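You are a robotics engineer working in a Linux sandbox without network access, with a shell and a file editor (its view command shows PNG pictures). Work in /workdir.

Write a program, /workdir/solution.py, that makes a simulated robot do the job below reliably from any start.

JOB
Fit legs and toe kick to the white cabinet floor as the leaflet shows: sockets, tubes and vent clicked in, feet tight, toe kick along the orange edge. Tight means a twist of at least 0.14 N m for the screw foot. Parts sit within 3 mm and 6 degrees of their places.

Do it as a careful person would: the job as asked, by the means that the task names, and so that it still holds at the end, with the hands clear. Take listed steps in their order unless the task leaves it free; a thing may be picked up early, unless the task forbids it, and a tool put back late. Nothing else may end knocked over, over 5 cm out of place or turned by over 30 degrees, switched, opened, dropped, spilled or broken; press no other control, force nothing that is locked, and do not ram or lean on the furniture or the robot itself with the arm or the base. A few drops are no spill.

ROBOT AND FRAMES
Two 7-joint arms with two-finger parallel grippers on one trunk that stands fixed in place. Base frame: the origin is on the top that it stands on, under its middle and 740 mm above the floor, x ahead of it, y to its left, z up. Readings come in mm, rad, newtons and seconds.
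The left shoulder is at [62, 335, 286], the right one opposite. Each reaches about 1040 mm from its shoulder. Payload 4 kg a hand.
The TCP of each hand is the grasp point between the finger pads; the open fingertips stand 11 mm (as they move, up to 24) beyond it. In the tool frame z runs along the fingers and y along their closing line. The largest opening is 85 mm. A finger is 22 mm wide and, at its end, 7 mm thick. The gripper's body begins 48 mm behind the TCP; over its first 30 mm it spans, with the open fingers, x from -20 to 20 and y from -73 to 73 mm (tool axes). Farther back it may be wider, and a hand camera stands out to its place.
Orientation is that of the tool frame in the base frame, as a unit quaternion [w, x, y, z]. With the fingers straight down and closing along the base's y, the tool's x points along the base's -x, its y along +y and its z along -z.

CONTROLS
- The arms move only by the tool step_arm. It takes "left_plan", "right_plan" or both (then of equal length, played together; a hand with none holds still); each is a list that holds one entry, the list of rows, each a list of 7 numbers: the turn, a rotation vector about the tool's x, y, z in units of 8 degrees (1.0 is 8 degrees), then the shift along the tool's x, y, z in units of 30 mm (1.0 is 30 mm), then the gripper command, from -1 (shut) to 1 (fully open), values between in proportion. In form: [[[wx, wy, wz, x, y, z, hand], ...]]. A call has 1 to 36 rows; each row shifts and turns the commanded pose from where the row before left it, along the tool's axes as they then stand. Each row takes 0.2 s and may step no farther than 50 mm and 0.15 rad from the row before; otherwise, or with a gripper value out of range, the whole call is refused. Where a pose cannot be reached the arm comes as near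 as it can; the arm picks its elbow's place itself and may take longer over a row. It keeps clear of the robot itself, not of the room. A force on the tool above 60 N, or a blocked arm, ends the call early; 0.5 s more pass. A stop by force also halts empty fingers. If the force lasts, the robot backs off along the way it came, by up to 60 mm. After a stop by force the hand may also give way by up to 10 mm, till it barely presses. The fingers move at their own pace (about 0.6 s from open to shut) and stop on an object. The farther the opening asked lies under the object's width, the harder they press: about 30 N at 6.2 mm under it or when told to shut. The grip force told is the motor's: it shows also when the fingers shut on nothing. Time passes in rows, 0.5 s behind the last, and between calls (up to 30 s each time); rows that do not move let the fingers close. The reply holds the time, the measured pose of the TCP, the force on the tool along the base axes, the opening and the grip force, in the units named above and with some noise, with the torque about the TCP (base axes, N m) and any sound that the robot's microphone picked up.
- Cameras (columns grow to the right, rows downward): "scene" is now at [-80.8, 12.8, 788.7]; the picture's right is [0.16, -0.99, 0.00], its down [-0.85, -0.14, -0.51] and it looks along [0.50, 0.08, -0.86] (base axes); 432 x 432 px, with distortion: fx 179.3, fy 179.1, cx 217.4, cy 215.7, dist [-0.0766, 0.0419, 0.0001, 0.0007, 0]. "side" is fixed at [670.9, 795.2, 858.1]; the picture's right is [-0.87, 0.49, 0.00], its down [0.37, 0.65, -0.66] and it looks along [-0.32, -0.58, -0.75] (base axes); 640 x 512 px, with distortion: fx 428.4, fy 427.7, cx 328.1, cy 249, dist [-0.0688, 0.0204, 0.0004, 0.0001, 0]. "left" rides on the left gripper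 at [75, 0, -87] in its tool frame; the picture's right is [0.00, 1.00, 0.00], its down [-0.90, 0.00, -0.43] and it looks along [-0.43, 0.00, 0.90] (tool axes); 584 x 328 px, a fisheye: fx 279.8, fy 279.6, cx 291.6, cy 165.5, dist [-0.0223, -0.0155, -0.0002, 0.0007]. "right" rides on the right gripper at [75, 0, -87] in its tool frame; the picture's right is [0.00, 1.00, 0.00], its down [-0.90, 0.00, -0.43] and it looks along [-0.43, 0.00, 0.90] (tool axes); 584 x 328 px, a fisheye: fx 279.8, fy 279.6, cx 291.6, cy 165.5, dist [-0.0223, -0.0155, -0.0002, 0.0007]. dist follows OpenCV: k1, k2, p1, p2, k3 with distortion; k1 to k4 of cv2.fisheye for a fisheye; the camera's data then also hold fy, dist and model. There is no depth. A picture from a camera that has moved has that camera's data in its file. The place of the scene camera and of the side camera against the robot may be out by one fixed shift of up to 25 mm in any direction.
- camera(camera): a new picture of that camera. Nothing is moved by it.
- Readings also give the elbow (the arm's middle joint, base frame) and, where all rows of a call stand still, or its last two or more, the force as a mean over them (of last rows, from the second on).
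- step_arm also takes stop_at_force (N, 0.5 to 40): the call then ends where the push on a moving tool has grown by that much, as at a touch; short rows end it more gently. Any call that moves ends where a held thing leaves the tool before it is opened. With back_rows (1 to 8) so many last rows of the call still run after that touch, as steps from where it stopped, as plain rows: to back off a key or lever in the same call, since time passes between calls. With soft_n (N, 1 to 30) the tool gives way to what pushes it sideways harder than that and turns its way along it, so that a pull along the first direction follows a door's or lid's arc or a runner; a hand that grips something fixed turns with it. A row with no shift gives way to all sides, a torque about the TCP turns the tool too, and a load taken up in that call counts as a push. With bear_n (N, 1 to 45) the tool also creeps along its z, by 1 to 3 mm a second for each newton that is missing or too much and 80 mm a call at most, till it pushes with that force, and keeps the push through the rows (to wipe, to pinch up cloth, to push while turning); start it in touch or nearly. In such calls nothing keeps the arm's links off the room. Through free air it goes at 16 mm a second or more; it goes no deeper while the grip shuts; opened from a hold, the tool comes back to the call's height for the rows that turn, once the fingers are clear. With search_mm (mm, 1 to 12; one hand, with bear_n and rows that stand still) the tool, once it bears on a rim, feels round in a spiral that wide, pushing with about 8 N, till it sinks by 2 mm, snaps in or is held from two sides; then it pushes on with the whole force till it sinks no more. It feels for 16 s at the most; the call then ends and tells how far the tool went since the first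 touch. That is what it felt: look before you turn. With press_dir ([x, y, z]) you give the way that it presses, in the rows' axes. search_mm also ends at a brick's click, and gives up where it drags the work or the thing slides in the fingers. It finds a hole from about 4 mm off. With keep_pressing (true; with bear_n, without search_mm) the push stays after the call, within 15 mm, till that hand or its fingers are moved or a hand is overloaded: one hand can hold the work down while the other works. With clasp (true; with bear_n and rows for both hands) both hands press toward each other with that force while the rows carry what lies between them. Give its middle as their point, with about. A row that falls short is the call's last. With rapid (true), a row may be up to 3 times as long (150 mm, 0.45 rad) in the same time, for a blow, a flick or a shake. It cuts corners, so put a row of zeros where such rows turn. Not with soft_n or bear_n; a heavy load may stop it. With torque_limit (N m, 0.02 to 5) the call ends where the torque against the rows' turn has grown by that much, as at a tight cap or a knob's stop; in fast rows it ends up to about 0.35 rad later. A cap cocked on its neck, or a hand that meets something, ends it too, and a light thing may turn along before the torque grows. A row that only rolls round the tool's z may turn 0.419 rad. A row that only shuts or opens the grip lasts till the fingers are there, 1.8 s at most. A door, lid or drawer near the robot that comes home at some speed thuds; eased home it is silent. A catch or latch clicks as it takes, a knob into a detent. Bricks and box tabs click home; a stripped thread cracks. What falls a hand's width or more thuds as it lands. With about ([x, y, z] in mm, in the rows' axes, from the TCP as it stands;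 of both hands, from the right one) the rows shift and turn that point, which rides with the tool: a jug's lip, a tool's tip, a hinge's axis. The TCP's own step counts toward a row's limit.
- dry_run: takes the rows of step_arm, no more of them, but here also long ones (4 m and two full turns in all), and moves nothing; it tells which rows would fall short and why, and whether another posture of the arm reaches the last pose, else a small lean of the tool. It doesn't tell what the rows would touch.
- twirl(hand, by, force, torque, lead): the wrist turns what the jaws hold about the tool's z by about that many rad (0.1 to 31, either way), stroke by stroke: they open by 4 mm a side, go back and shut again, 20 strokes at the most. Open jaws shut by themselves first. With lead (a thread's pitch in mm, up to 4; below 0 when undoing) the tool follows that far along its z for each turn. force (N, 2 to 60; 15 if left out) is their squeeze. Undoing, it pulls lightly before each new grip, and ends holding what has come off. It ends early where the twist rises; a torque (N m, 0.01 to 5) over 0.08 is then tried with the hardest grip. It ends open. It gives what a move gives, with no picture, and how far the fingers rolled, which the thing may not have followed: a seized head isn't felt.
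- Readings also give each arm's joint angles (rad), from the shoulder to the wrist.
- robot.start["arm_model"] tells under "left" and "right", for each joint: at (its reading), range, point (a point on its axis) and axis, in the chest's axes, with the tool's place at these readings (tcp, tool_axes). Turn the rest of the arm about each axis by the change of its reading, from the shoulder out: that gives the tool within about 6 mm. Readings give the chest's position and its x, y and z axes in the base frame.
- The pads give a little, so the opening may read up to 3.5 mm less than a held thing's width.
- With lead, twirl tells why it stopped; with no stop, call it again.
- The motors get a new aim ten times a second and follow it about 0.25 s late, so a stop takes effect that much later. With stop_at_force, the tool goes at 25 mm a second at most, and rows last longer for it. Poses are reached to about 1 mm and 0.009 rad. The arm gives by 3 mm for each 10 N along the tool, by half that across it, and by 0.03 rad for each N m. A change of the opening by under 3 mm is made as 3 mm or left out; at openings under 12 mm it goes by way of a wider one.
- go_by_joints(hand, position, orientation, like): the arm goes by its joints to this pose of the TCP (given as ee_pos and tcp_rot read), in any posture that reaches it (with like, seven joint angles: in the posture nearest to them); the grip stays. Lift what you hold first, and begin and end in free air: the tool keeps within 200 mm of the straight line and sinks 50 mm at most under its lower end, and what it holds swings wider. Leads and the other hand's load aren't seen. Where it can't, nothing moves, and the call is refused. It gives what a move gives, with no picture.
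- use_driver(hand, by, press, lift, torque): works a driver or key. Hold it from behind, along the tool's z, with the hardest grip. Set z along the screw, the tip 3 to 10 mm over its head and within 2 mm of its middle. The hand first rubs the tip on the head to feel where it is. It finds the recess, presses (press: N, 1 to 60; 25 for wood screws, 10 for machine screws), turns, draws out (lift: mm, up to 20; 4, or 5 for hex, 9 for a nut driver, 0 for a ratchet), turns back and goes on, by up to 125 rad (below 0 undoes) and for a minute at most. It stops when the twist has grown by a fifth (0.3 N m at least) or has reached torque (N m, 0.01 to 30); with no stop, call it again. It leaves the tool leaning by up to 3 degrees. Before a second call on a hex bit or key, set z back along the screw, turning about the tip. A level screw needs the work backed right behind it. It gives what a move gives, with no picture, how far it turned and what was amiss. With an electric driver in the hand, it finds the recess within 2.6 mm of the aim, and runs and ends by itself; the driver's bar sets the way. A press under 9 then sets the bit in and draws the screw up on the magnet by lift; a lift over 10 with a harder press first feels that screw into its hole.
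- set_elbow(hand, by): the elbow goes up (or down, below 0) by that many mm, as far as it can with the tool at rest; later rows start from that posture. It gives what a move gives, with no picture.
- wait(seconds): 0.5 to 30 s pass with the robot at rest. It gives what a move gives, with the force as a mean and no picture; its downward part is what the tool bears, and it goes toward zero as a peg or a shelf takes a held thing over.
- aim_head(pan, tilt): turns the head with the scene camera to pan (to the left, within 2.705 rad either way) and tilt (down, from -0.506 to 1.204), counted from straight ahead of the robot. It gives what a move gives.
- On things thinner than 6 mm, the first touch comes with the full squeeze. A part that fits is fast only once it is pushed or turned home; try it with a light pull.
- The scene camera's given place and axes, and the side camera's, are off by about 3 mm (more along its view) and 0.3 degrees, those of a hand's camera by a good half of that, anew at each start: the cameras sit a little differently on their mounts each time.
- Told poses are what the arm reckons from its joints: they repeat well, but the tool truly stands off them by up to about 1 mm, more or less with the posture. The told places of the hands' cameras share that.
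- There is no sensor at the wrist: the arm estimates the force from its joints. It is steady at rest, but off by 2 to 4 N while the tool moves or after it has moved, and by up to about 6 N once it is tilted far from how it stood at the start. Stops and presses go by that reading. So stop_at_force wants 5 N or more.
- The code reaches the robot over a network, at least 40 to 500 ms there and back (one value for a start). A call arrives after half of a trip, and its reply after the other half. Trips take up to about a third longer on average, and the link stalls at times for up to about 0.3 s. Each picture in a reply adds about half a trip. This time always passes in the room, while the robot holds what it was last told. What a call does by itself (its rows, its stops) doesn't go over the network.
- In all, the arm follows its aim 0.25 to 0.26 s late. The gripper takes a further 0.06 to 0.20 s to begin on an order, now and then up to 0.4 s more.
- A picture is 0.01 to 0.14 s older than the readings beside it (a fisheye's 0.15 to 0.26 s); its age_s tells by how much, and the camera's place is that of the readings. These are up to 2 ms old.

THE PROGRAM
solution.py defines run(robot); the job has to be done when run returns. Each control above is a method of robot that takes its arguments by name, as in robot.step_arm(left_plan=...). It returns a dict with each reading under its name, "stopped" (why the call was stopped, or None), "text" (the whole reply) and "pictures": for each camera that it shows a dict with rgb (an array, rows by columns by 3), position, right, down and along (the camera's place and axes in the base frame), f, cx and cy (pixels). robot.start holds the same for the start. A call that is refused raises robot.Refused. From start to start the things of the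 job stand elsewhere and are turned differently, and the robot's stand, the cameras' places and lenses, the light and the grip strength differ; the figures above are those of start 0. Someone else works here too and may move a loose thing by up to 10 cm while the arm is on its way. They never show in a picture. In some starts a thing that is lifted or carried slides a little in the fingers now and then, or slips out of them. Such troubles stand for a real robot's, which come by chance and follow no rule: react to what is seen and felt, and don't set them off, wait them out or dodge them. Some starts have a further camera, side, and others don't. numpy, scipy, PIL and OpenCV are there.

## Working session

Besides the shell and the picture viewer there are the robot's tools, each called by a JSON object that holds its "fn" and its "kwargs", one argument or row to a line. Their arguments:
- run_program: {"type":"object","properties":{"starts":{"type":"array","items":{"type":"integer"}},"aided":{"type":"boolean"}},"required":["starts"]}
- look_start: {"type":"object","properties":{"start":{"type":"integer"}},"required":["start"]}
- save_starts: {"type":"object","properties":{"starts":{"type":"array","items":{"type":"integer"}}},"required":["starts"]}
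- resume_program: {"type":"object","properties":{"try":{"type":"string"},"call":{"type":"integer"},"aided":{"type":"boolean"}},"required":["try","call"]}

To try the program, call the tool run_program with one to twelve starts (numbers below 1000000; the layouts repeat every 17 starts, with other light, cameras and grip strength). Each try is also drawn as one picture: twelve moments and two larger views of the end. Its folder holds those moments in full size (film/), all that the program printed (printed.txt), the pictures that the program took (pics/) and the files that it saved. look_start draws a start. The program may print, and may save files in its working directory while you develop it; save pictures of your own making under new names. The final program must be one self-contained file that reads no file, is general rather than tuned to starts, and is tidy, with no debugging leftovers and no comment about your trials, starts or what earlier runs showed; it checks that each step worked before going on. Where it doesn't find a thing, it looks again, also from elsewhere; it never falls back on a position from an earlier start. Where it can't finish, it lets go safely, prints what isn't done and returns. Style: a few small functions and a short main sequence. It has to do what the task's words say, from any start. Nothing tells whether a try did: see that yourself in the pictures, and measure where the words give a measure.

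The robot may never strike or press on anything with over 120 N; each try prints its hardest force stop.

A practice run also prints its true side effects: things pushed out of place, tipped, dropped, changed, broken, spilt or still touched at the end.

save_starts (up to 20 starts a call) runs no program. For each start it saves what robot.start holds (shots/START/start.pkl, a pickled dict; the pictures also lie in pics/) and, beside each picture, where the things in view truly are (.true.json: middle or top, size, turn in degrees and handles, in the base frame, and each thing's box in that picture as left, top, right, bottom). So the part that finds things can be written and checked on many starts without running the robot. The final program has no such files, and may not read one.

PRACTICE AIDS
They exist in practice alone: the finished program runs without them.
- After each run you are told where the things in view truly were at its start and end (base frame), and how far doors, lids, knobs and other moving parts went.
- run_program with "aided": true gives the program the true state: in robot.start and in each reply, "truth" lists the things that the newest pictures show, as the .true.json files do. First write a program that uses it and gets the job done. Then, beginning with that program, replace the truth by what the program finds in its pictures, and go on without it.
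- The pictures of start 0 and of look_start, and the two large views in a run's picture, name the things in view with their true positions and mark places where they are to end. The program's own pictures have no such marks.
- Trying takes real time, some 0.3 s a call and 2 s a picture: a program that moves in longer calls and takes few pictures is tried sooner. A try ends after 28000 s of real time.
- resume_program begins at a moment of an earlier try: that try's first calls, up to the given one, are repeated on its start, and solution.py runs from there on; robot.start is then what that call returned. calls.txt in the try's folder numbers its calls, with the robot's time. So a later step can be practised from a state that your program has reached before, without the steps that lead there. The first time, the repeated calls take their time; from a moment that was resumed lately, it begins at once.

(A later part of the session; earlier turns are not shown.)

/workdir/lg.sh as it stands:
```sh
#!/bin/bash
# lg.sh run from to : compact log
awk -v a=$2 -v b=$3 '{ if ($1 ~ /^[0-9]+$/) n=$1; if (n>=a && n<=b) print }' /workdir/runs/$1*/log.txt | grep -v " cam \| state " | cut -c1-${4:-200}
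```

```bash
cd /workdir; F="grep -v go_b\|fit_resting.*cabinet\|Trying"; ./lg.sh 026_start14 455 535 150 | $F; echo ....; ./lg.sh 026_start91 545 597 150 | $F; echo ....;  ./lg.sh 026_start46 535 554 150 | $F
```

```text
455 1372 step l (474.8,330.2,26.1) F(2,1,-0) w47.9 stop=12 
456 1373 step l (474.9,330.3,26.5) F(2,1,-0) w38.1  
457 1376 step l (475.0,332.0,97.2) F(1,2,-0) w38.1  
  . fit_held 0.83 d(0.6,0.0,-0.2)(0.0,0.1,-0.0) vent(481.0,292.2,80.4) yaw-124.6 up-0.00 
  . fit_held 0.83 d(0.6,0.0,-0.2)(-0.0,0.1,0.0) vent(481.0,292.2,80.5) yaw-118.4 up-0.00 
  . chamfer_evidence -0.1 
  . destination vent(624.0,-78.0,60.5) yaw-0.0 up0.00 final=False q(1.0,0.8,-0.0,1.7,1.7,0.8,0.8) [4s]
  . chamfer_evidence -0.0 
465 1397 step l (607.7,-77.9,114.8) F(2,1,-2) w38.1 stop=8 
466 1399 step l (607.0,-77.8,100.3) F(1,2,-0) w38.1 stop=6 
467 1401 step l (607.0,-77.7,100.3) F(1,2,-1) w47.9  
468 1403 step l (606.9,-77.8,170.3) F(2,2,-1) w47.9  
  . gap after toe kick(225.9,126.1,65.7) yaw-2.2 up1.00 T(-0.1,0.1,-0.3) y88.0 t0
  . choose 4.3 left vent(624.0,-78.0,60.5) yaw-0.0 up0.00 fit=False w38 toolz(0.00,0.00,-1.00) hold(0,-14,19) [4s]
471 1409 step l (606.5,-78.2,170.5) F(2,2,-1) w47.9  
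  . fit_resting 0.65 d(1.5,0.4,-0.0) vent(625.5,-77.6,60.5) yaw-0.1 up0.00 
476 1421 step l (626.5,-78.3,78.8) F(1,3,5) w48.7 stop=12 
477 1422 step l (626.5,-78.3,78.6) F(2,3,5) w48.7  
478 1424 step l (625.6,-78.0,144.9) F(2,1,-2) w47.9  
  . gap after toe kick(225.9,126.1,65.7) yaw-2.2 up1.00 T(-0.1,0.1,-0.3) y88.0 t0
  !! TROUBLE the fingers did not get hold of the vent
481 1428 step l (625.6,-78.1,188.0) F(3,1,-1) w47.9  
  . measure_board gap measured (-98.7,8.4,21.7)  clip(-69.7,-124.5,32.0) y0 t0  clip(-68.4,124.7,32.0) y-1 t0 board(-98.1,1.6,66.0) y0 t0 [8s]
  . choose 4.6 left vent(625.5,-77.6,60.5) yaw-0.1 up0.00 fit=False w38 toolz(0.00,0.00,-1.00) hold(-0,-44,19) [4s]
485 1442 step l (235.1,123.4,225.9) F(1,-0,-1) w47.9  
  . fit_resting 0.65 d(-0.8,0.6,-0.0) vent(624.9,-77.0,60.5) yaw-0.6 up0.00 
489 1453 step l (625.6,-77.5,103.7) F(1,2,2) w47.9 stop=12 
490 1455 step l (625.6,-77.5,104.0) F(1,1,2) w38.1  
491 1458 step l (625.7,-77.6,173.2) F(2,-1,-2) w38.1  
  . fit_held 0.68 d(-0.4,-0.1,0.1)(0.0,-0.2,-0.0) vent(624.5,-77.2,130.0) yaw-0.5 up0.01 
  . fit_held 0.69 d(-0.6,-0.1,0.3)(0.0,-0.1,-0.0) vent(624.4,-77.3,129.8) yaw-0.5 up0.01 
  . chamfer_evidence 0.7 
  . destination vent(624.0,-78.0,60.5) yaw180.0 up0.00 final=False q(0.6,1.1,0.0,0.4,-0.0,1.6,2.5) [4s]
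  !! TROUBLE it found no way there; nothing moved
  . chamfer_evidence -0.5 
500 1479 step l (622.3,-77.3,118.3) F(2,1,-1) w38.1 stop=8 
501 1482 step l (623.8,-78.2,103.8) F(2,1,0) w38.1 stop=6 
502 1483 step l (623.7,-78.2,103.8) F(2,1,1) w47.9  
503 1485 step l (623.0,-78.4,174.2) F(2,1,1) w47.9  
  . gap after toe kick(226.7,133.3,65.7) yaw-2.1 up1.00 T(0.7,7.3,-0.3) y88.0 t0
  . choose 1.8 right vent(624.0,-78.0,60.5) yaw180.0 up0.00 fit=True w12 toolz(-0.00,0.87,-0.50) hold(0,-9,37) 
509 1495 step r (180.3,-603.5,339.6) F(2,0,1) w22.4  
  . fit_resting 0.61 d(0.7,0.0,-0.0) vent(624.9,-78.0,60.5) yaw-179.3 up0.00 
513 1505 step r (625.5,-96.8,68.7) F(-1,-1,1) w22.4 stop=12 
514 1506 step r (625.4,-96.8,68.8) F(-1,0,2) w12.0  
515 1509 step r (625.3,-96.3,139.2) F(-2,-0,-0) w12.0  
  . fit_held 0.75 d(0.6,0.2,0.2)(-0.0,-0.1,0.0) vent(624.9,-77.6,130.3) yaw-179.3 up-0.00 
  . fit_held 0.76 d(0.5,0.2,0.7)(-0.0,-0.3,0.0) vent(624.9,-77.0,130.1) yaw-179.3 up-0.01 
  . chamfer_evidence 0.5 
  . destination vent(226.7,133.3,90.7) yaw-2.1 up1.00 final=True q(1.3,0.3,0.3,2.1,-1.0,0.4,1.3) 
  . chamfer_evidence 1.0 
522 1528 step r (226.6,123.2,154.7) F(1,1,0) w12.0 stop=9 
523 1529 step r (226.0,124.8,145.3) F(1,-0,-0) w12.0 stop=9 
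524 1531 step r (226.3,119.3,145.8) F(-0,-0,0) w12.0  
525 1532 step r (226.0,124.1,146.1) F(1,-3,6) w12.0  
  . hover vent(226.7,133.1,127.5) yaw-2.3 up1.00
526 1534 step r (226.0,124.6,137.7) F(1,0,-0) w12.0 stop=9 stopp:row 8 (right): F
527 1536 step r (226.5,125.1,132.0) F(-0,-1,8) w12.0 bear=12 
528 1539 step r (226.9,125.8,125.3) F(-1,-2,17) w12.0 bear=22 
529 1541 step r (226.9,126.4,123.2) F(-1,-1,31) w12.0 bear=32 
530 1543 step r (227.0,126.8,122.8) F(-1,0,1) w17.9  
531 1544 step r (227.0,126.8,122.9) F(-1,0,1) w12.0  
532 1545 step r (227.0,126.8,122.9) F(-1,0,1) w12.0 bear=22 right:row 1 (row 1: the arm can't take that pose from this posture; short by 0.0 mm and 0.
533 1545 step r (227.0,126.8,122.9) F(-1,0,1) w12.0 bear=36 right:row 1 (row 1: the arm can't take that pose from this posture; short by 0.0 mm and 0.
  !! TROUBLE the vent did not click
  . gap snap_in (1.1,4.4,13.7) clicks 0
534 1549 step r (227.3,128.5,188.8) F(-1,1,-1) w12.0  
....
  . fit_resting 0.88 d(-0.6,-0.2,0.0) vent(619.4,-150.2,19.0) yaw-89.8 up1.00 
547 1649 step l (616.2,-149.8,36.1) F(-2,-0,3) w22.1 stop=12 
548 1650 step l (616.3,-149.9,36.5) F(-1,-0,3) w12.2  
549 1653 step l (616.0,-150.3,106.8) F(-0,-0,-1) w12.2  
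  . fit_held 0.75 d(0.4,0.1,0.3)(0.0,0.5,-0.0) vent(619.7,-150.3,88.1) yaw-89.7 up1.00 
  . fit_held 0.74 d(0.3,0.1,0.2)(0.0,0.7,-0.0) vent(619.7,-150.3,88.1) yaw-89.7 up1.00 
  . chamfer_evidence 0.2 
  . destination vent(226.3,25.0,90.7) yaw-2.0 up1.00 final=True q(1.2,0.4,-0.0,1.8,0.1,1.1,-2.8) 
  . chamfer_evidence 0.2 
556 1668 step l (224.3,22.7,154.7) F(-1,-0,1) w12.2 stop=9 
557 1669 step l (224.8,22.6,148.1) F(-2,2,8) w12.2 stop=9 
558 1671 step l (224.2,17.0,145.4) F(-1,4,10) w12.2  
559 1672 step l (223.8,18.4,145.0) F(-1,-0,20) w12.2  
  . hover vent(224.1,22.1,127.4) yaw-2.1 up1.00
560 1673 step l (224.6,19.9,144.9) F(0,0,2) w12.2 stop=9 stopp:row 3 (left): F
561 1675 step l (223.8,18.9,140.9) F(-0,-1,8) w12.2 bear=12 
562 1685 step l (225.5,20.5,125.3) F(-1,-1,1) w12.2 bear=12 sear=3 stopp:row 8 (left): it sank and bears again, or is held from two sides the l:[1.8, 
563 1687 step l (226.3,19.9,123.3) F(-2,3,21) w12.2 bear=22 
564 1689 step l (226.3,19.6,122.0) F(-4,4,29) w12.2 bear=32 
565 1691 step l (226.2,19.4,122.1) F(-1,1,0) w17.9  
566 1692 step l (226.2,19.4,122.1) F(-1,1,1) w12.2  
567 1694 step l (226.5,18.7,122.1) F(-3,5,22) w12.2 bear=22 
568 1696 step l (226.3,17.8,115.3) F(-3,3,32) w12.2 bear=36 
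  !! TROUBLE the vent did not click
  . gap snap_in (1.8,-1.8,7.1) clicks 0
569 1700 step l (226.1,19.3,175.6) F(-1,1,-2) w12.2  
  . measure_board gap measured (-98.0,-6.1,21.7)  clip(-68.4,124.7,32.0) y0 t0  clip(-68.6,-126.5,32.0) y0 t0 board(-96.8,-6.4,66.0) y0 t0 [8s]
  . destination vent(322.7,21.3,37.0) yaw-45.0 up1.00 final=False q(1.0,0.5,-0.0,1.9,0.4,0.9,-2.1) [3s]
  . chamfer_evidence -0.2 
576 1717 step l (319.6,18.5,70.2) F(0,-0,0) w12.2 stop=8 
577 1719 step l (319.1,19.0,62.6) F(-1,1,2) w12.2 stop=6 stopp:row 6 (left): F
578 1720 step l (319.2,18.5,62.6) F(-0,2,2) w22.1  
579 1722 step l (319.8,19.0,133.3) F(-2,1,-0) w22.1  
  . gap after toe kick(224.6,18.5,65.7) yaw-1.9 up1.00 T(-1.4,-0.5,-0.3) y-92.0 t0
  . choose 0.0 left vent(322.7,21.3,37.0) yaw-45.0 up1.00 fit=True w12 toolz(0.00,0.00,-1.00) hold(0,0,37) 
582 1724 step l (319.8,19.0,133.1) F(-2,1,-0) w22.1  
  . fit_resting 0.75 d(0.5,1.8,-0.0) vent(323.2,23.1,37.0) yaw-45.3 up1.00 
586 1731 step l (322.3,23.4,54.7) F(-0,-1,2) w22.1 stop=12 
587 1732 step l (322.1,23.4,54.8) F(-1,-1,2) w12.2  
588 1735 step l (322.9,23.3,124.9) F(-0,-1,-2) w12.2  
  . fit_held 0.89 d(0.3,-0.9,-0.1)(-0.0,-0.4,0.0) vent(322.7,24.6,106.8) yaw-45.1 up1.00 
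  . fit_held 0.90 d(0.4,-0.9,-0.0)(-0.0,-0.6,0.0) vent(322.6,24.6,106.7) yaw-45.1 up1.00 
  . chamfer_evidence 0.5 
  . destination vent(224.6,18.5,90.7) yaw178.1 up1.00 final=True q(1.1,0.3,0.0,2.0,-0.0,0.9,0.5) 
  . chamfer_evidence 0.5 
595 1750 step l (223.3,20.5,154.8) F(-1,-1,-0) w12.2 stop=9 
596 1752 step l (222.9,19.8,149.0) F(-1,0,-0) w12.2 stop=9 stopp:row 5 (left): F
  !! TROUBLE the vent does not find its notch
597 1754 step l (222.7,21.0,191.4) F(-1,0,-3) w12.2  
....
535 1602 step r (447.6,-89.6,69.9) F(4,3,-2) w12.1  
536 1605 step r (446.8,-89.1,140.7) F(4,4,-3) w12.1  
  . fit_held 0.65 d(0.2,-0.7,0.2)(0.0,-0.0,0.0) vent(431.5,-74.8,131.0) yaw-134.6 up0.00 
  . fit_held 0.65 d(0.1,-0.7,0.2)(0.0,-0.0,0.0) vent(431.4,-74.8,130.9) yaw-134.6 up0.00 
  . chamfer_evidence 1.9 
  . destination vent(142.7,32.0,90.7) yaw172.9 up1.00 final=True q(1.4,0.7,0.0,1.4,0.0,1.5,0.1) 
  . chamfer_evidence 2.6 
542 1622 step r (143.7,41.5,157.6) F(-1,1,0) w12.1 stop=9 
543 1624 step r (143.1,41.6,147.8) F(0,2,0) w12.1 stop=9 
544 1625 step r (144.4,46.7,147.5) F(-1,-0,1) w12.1  
545 1626 step r (144.7,43.4,147.4) F(-1,3,8) w12.1  
  . hover vent(142.9,34.0,126.6) yaw173.3 up1.00
546 1629 step r (144.3,41.5,133.2) F(-1,1,2) w12.1 stop=9 stopp:row 11 (right): F
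547 1632 step r (144.1,41.9,131.5) F(-2,1,10) w12.1 bear=12 
548 1634 step r (144.2,42.1,131.3) F(-2,0,20) w12.1 bear=22 
549 1636 step r (144.6,42.3,128.8) F(-1,-1,30) w12.1 bear=32 
550 1638 step r (144.7,42.2,128.9) F(-1,2,0) w18.0  
551 1639 step r (144.7,42.2,128.9) F(-1,2,0) w12.1  
552 1641 step r (144.8,42.7,128.7) F(-1,-1,23) w12.1 bear=22 
553 1644 step r (144.8,44.1,120.5) F(-2,-1,31) w12.1 bear=36 
  !! TROUBLE the vent did not click
  . gap snap_in (0.9,1.7,9.0) clicks 0
554 1647 step r (144.2,41.8,176.6) F(1,0,-2) w12.1  
```

```bash
cd /workdir; for r in runs/026*; do echo == ${r##*_}; awk '{ if ($1 ~ /^[0-9]+$/) n=$1 } /destination vent.*final=True/{on=1; print n, $3,$4} on&&/fit_resting.*cabinet/{l=$0} on&&/ step /{ if(l!=""){print "   ",l; l=""} ; k++; if(k<=5) print "   ",$1,$4,$5,$6,$8,$9,$10} on&&/gap snap|TROUBLE the/{print "   ",$0; on=0;k=0}' $r/log.txt | cut -c1-150; done | head -150
```

```text
== start11
522 vent(223.2,122.0,90.7) yaw-1.1
      . fit_resting 0.70 d(0.3,-0.8,0.0) cabinet floor(321.9,119.3,9.0) yaw-1.3 up1.00 T(-1.1,-0.7,0.0) y-92.0 t0 
    527 r (224.1,124.9,159.5) F(-1,1,5) stop=9  
    528 r (224.6,125.0,148.0) F(-0,4,5) stop=9  
    529 r (225.0,118.5,145.5) F(-1,3,3)   
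    530 r (224.1,120.7,139.5) F(-1,0,3)   
    531 r (224.1,122.3,120.2) F(-1,0,-1) stop=9 stopp:row 15
      !! TROUBLE the vent did not click
609 vent(223.2,112.3,90.7) yaw-1.3
      . fit_resting 0.68 d(0.2,0.2,0.0) cabinet floor(322.4,120.0,9.0) yaw-1.7 up1.00 T(-0.6,-0.0,0.0) y-92.0 t0 
    616 l (223.0,105.5,153.0) F(-1,-2,-0) stop=9  
    617 l (223.0,105.5,142.6) F(-1,-0,-0) stop=9  
    618 l (223.1,100.1,142.6) F(-1,0,-0)   
    619 l (223.1,101.9,141.5) F(0,-2,11)   
    620 l (223.2,102.9,136.3) F(-0,-1,2) stop=9 stopp:row 6
      !! TROUBLE the vent did not click
651 vent(223.5,108.2,90.7) yaw-1.6
      . fit_resting 0.56 d(-0.3,0.6,-0.0) cabinet floor(323.0,119.8,9.0) yaw-1.6 up1.00 T(0.0,-0.2,0.0) y-92.0 t0 
    656 l (223.8,104.2,153.6) F(-1,-1,-0) stop=9  
    657 l (223.6,105.2,144.5) F(-2,-0,0) stop=9  
    658 l (224.3,98.0,143.5) F(-1,-1,1)   
    659 l (224.2,104.1,139.4) F(-0,-1,0)   
    660 l (224.4,103.8,111.9) F(-1,-1,4) stop=9 stopp:row 17
      . gap snap_in (0.7,-0.5,2.8) clicks 1
== start14
517 vent(226.7,133.3,90.7) yaw-2.1
      . fit_resting 0.59 d(0.0,0.0,-0.0) cabinet floor(325.1,121.3,9.0) yaw-2.0 up1.00 T(1.1,0.3,0.0) y-92.0 t0 
    522 r (226.6,123.2,154.7) F(1,1,0) stop=9  
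    523 r (226.0,124.8,145.3) F(1,-0,-0) stop=9  
    524 r (226.3,119.3,145.8) F(-0,-0,0)   
    525 r (226.0,124.1,146.1) F(1,-3,6)   
    526 r (226.0,124.6,137.7) F(1,0,-0) stop=9 stopp:row 8
      !! TROUBLE the vent did not click
555 vent(226.5,130.3,90.7) yaw-2.2
      . fit_resting 0.54 d(0.1,0.8,-0.0) cabinet floor(324.8,121.7,9.0) yaw-2.2 up1.00 T(0.8,0.7,0.0) y-92.0 t0 
    560 r (225.6,130.0,154.7) F(0,-0,1) stop=9  
    561 r (226.3,129.8,145.6) F(2,-0,1) stop=9  
    562 r (225.8,124.6,144.9) F(0,2,-2)   
    563 r (226.3,128.3,140.4) F(1,-1,1)   
    564 r (226.1,128.2,109.7) F(1,-1,7) stop=9  
      . gap snap_in (0.9,0.8,-0.2) clicks 1
== start15
448 vent(154.6,-32.4,90.7) yaw-3.9
      . fit_resting 0.56 d(1.4,0.0,-0.0) cabinet floor(253.8,-38.6,9.0) yaw-4.2 up1.00 T(0.8,0.4,0.0) y-94.0 t0 
    452 l (154.9,-31.2,154.0) F(1,2,0) stop=9  
    453 l (155.8,-31.5,145.9) F(0,2,-1) stop=9  
    454 l (154.7,-36.8,144.3) F(0,2,-1)   
    455 l (155.7,-33.0,141.1) F(0,1,-1)   
    456 l (155.2,-32.6,109.8) F(1,2,6) stop=9  
      . gap snap_in (0.0,-1.1,0.1) clicks 1
== start16
481 vent(191.4,-202.9,90.7) yaw-5.2
      . fit_resting 0.55 d(-0.6,0.8,-0.0) cabinet floor(288.2,-212.3,9.0) yaw-5.3 up1.00 T(0.2,0.7,0.0) y-95.0 t0 
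    486 l (190.2,-202.2,155.0) F(0,0,-1) stop=9  
    487 l (190.6,-201.0,145.6) F(0,-0,-0) stop=9  
    488 l (189.6,-207.5,146.2) F(1,1,0)   
    489 l (190.1,-203.0,140.2) F(0,1,-1)   
    490 l (190.1,-202.8,110.0) F(1,1,5) stop=9  
      . gap snap_in (0.6,-1.3,0.0) clicks 1
== start34
607 vent(259.0,128.3,90.7) yaw9.5
      . fit_resting 0.65 d(0.5,0.6,-0.0) cabinet floor(356.1,145.0,9.0) yaw9.5 up1.00 T(1.1,-0.0,0.0) y-81.0 t0 
    614 r (262.1,120.4,152.0) F(-1,0,2) stop=9  
    615 r (259.5,121.1,142.9) F(0,-0,4) stop=9  
    616 r (261.5,116.2,143.0) F(-1,1,2)   
    617 r (260.7,119.4,138.6) F(1,-1,2)   
    618 r (260.8,120.3,108.7) F(0,-1,9) stop=9  
      . gap snap_in (0.4,1.9,-0.2) clicks 1
== start38
595 vent(178.7,176.6,90.7) yaw177.2
      . fit_resting 0.63 d(1.3,-0.6,-0.0) cabinet floor(278.8,170.2,9.0) yaw-3.2 up1.00 T(-0.2,0.2,0.0) y-93.0 t0 
    600 r (178.1,168.6,155.2) F(-1,1,-2) stop=9  
    601 r (179.2,169.9,144.6) F(-0,2,-0) stop=9  
    602 r (179.0,175.5,143.7) F(-0,2,-1)   
    603 r (180.0,170.7,139.5) F(-1,3,0)   
    604 r (178.3,170.9,107.4) F(1,0,7) stop=9  
      . gap snap_in (0.2,2.7,-1.9) clicks 1
== start39
== start43
617 vent(234.1,143.2,90.7) yaw-174.5
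      . fit_resting 0.74 d(-0.5,-0.0,-0.0) cabinet floor(331.2,152.7,9.0) yaw5.4 up1.00 T(0.2,-0.3,0.0) y-84.0 t0 
    622 r (234.2,139.0,155.8) F(-2,-2,1) stop=9  
    623 r (235.0,139.7,147.0) F(-1,-2,0) stop=9  
    624 r (233.6,144.2,145.4) F(-2,-3,-1)   
    625 r (234.6,140.1,141.7) F(-4,-2,-1)   
    626 r (234.6,140.9,110.5) F(-2,-2,3) stop=9 stopp:row 18
      . gap snap_in (0.5,2.5,-0.3) clicks 1
== start46
404 vent(143.0,26.0,90.7) yaw173.0
      . fit_resting 0.55 d(-0.6,-0.1,-0.0) cabinet floor(239.4,14.2,9.0) yaw-7.0 up1.00 T(0.4,-0.8,0.0) y-97.0 t0 
    409 r (142.2,26.3,159.9) F(0,0,-0) stop=9 stopp:row 5
      !! TROUBLE the vent does not find its notch
431 vent(142.9,26.1,90.7) yaw-7.0
      . fit_resting 0.55 d(0.2,0.2,-0.0) cabinet floor(240.0,14.7,9.0) yaw-7.5 up1.00 T(1.0,-0.3,0.0) y-97.0 t0 
    435 r (142.7,27.0,159.3) F(-1,1,1) stop=9 stopp:row 5
      !! TROUBLE the vent does not find its notch
457 vent(143.1,26.0,90.7) yaw173.0
      . fit_resting 0.58 d(-0.1,-0.3,-0.0) cabinet floor(239.8,14.0,9.0) yaw-7.0 up1.00 T(0.8,-1.0,0.0) y-97.0 t0 
    461 r (143.4,27.4,159.1) F(-1,1,7) stop=9  
    462 r (143.9,28.0,147.3) F(-0,3,12) stop=9  
    463 r (143.4,30.0,146.7) F(-1,-1,15)   
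    464 r (143.8,29.2,145.1) F(-2,-2,24)   
    465 r (143.5,28.5,127.0) F(-0,1,-2) stop=9 stopp:row 11
      !! TROUBLE the vent did not click
538 vent(142.7,32.0,90.7) yaw172.9
      . fit_resting 0.70 d(-0.8,0.3,-0.0) cabinet floor(239.2,14.6,9.0) yaw-6.9 up1.00 T(0.2,-0.4,0.0) y-97.0 t0 
    542 r (143.7,41.5,157.6) F(-1,1,0) stop=9  
    543 r (143.1,41.6,147.8) F(0,2,0) stop=9  
    544 r (144.4,46.7,147.5) F(-1,-0,1)   
    545 r (144.7,43.4,147.4) F(-1,3,8)   
    546 r (144.3,41.5,133.2) F(-1,1,2) stop=9 stopp:row 11
      !! TROUBLE the vent did not click
576 vent(142.7,35.0,90.7) yaw172.6
      . fit_resting 0.60 d(0.2,0.4,-0.0) cabinet floor(239.9,14.8,9.0) yaw-7.2 up1.00 T(0.9,-0.2,0.0) y-97.0 t0 
    580 r (143.0,36.8,155.5) F(-0,1,-2) stop=9  
    581 r (143.3,35.8,145.6) F(0,1,-2) stop=9  
    582 r (143.3,41.2,145.5) F(0,0,0)   
    583 r (143.0,37.2,141.2) F(1,1,-1)   
    584 r (143.0,37.7,110.1) F(-0,1,6) stop=9  
      . gap snap_in (-0.3,1.1,-0.2) clicks 1
== start64
456 vent(173.6,167.3,90.7) yaw-179.5
      . fit_resting 0.65 d(-0.6,-0.1,-0.0) cabinet floor(271.0,167.9,9.0) yaw0.3 up1.00 T(-1.0,-1.1,0.0) y-90.0 t0 
    461 r (173.5,160.0,153.5) F(-0,-1,-0) stop=9  
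    462 r (173.1,159.8,143.8) F(1,-2,-1) stop=9  
    463 r (173.8,165.2,143.9) F(1,-3,-2)   
    464 r (173.1,161.0,138.8) F(0,1,1)   
    465 r (173.1,160.9,107.4) F(0,1,6) stop=9  
      . gap snap_in (0.0,1.2,-0.1) clicks 1
== start8
512 vent(225.7,-80.5,90.7) yaw2.3
      . fit_resting 0.71 d(-0.2,0.9,-0.0) cabinet floor(323.9,-76.4,9.0) yaw2.3 up1.00 T(-0.1,0.6,0.0) y-88.0 t0 
    517 r (225.6,-67.4,160.0) F(-0,-1,-2) stop=9  
    518 r (225.3,-67.4,148.5) F(-0,-1,0) stop=9  
    519 r (225.3,-73.9,149.9) F(-0,2,-1)   
    520 r (226.0,-68.6,144.3) F(-0,-1,2)   
    521 r (225.8,-67.4,113.9) F(-1,-2,2) stop=9 stopp:row 18
      . gap snap_in (0.3,0.9,0.6) clicks 1
== start91
551 vent(226.3,25.0,90.7) yaw-2.0
      . fit_resting 0.57 d(-1.8,0.4,0.0) cabinet floor(322.2,21.7,9.0) yaw-2.1 up1.00 T(-0.8,-0.3,0.0) y-92.0 t0 
    556 l (224.3,22.7,154.7) F(-1,-0,1) stop=9  
    557 l (224.8,22.6,148.1) F(-2,2,8) stop=9  
    558 l (224.2,17.0,145.4) F(-1,4,10)   
    559 l (223.8,18.4,145.0) F(-1,-0,20)   
    560 l (224.6,19.9,144.9) F(0,0,2) stop=9 stopp:row 3
      !! TROUBLE the vent did not click
590 vent(224.6,18.5,90.7) yaw178.1
      . fit_resting 0.48 d(-0.4,0.9,-0.0) cabinet floor(322.2,22.2,9.0) yaw-2.0 up1.00 T(-0.8,0.2,0.0) y-92.0 t0 
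```

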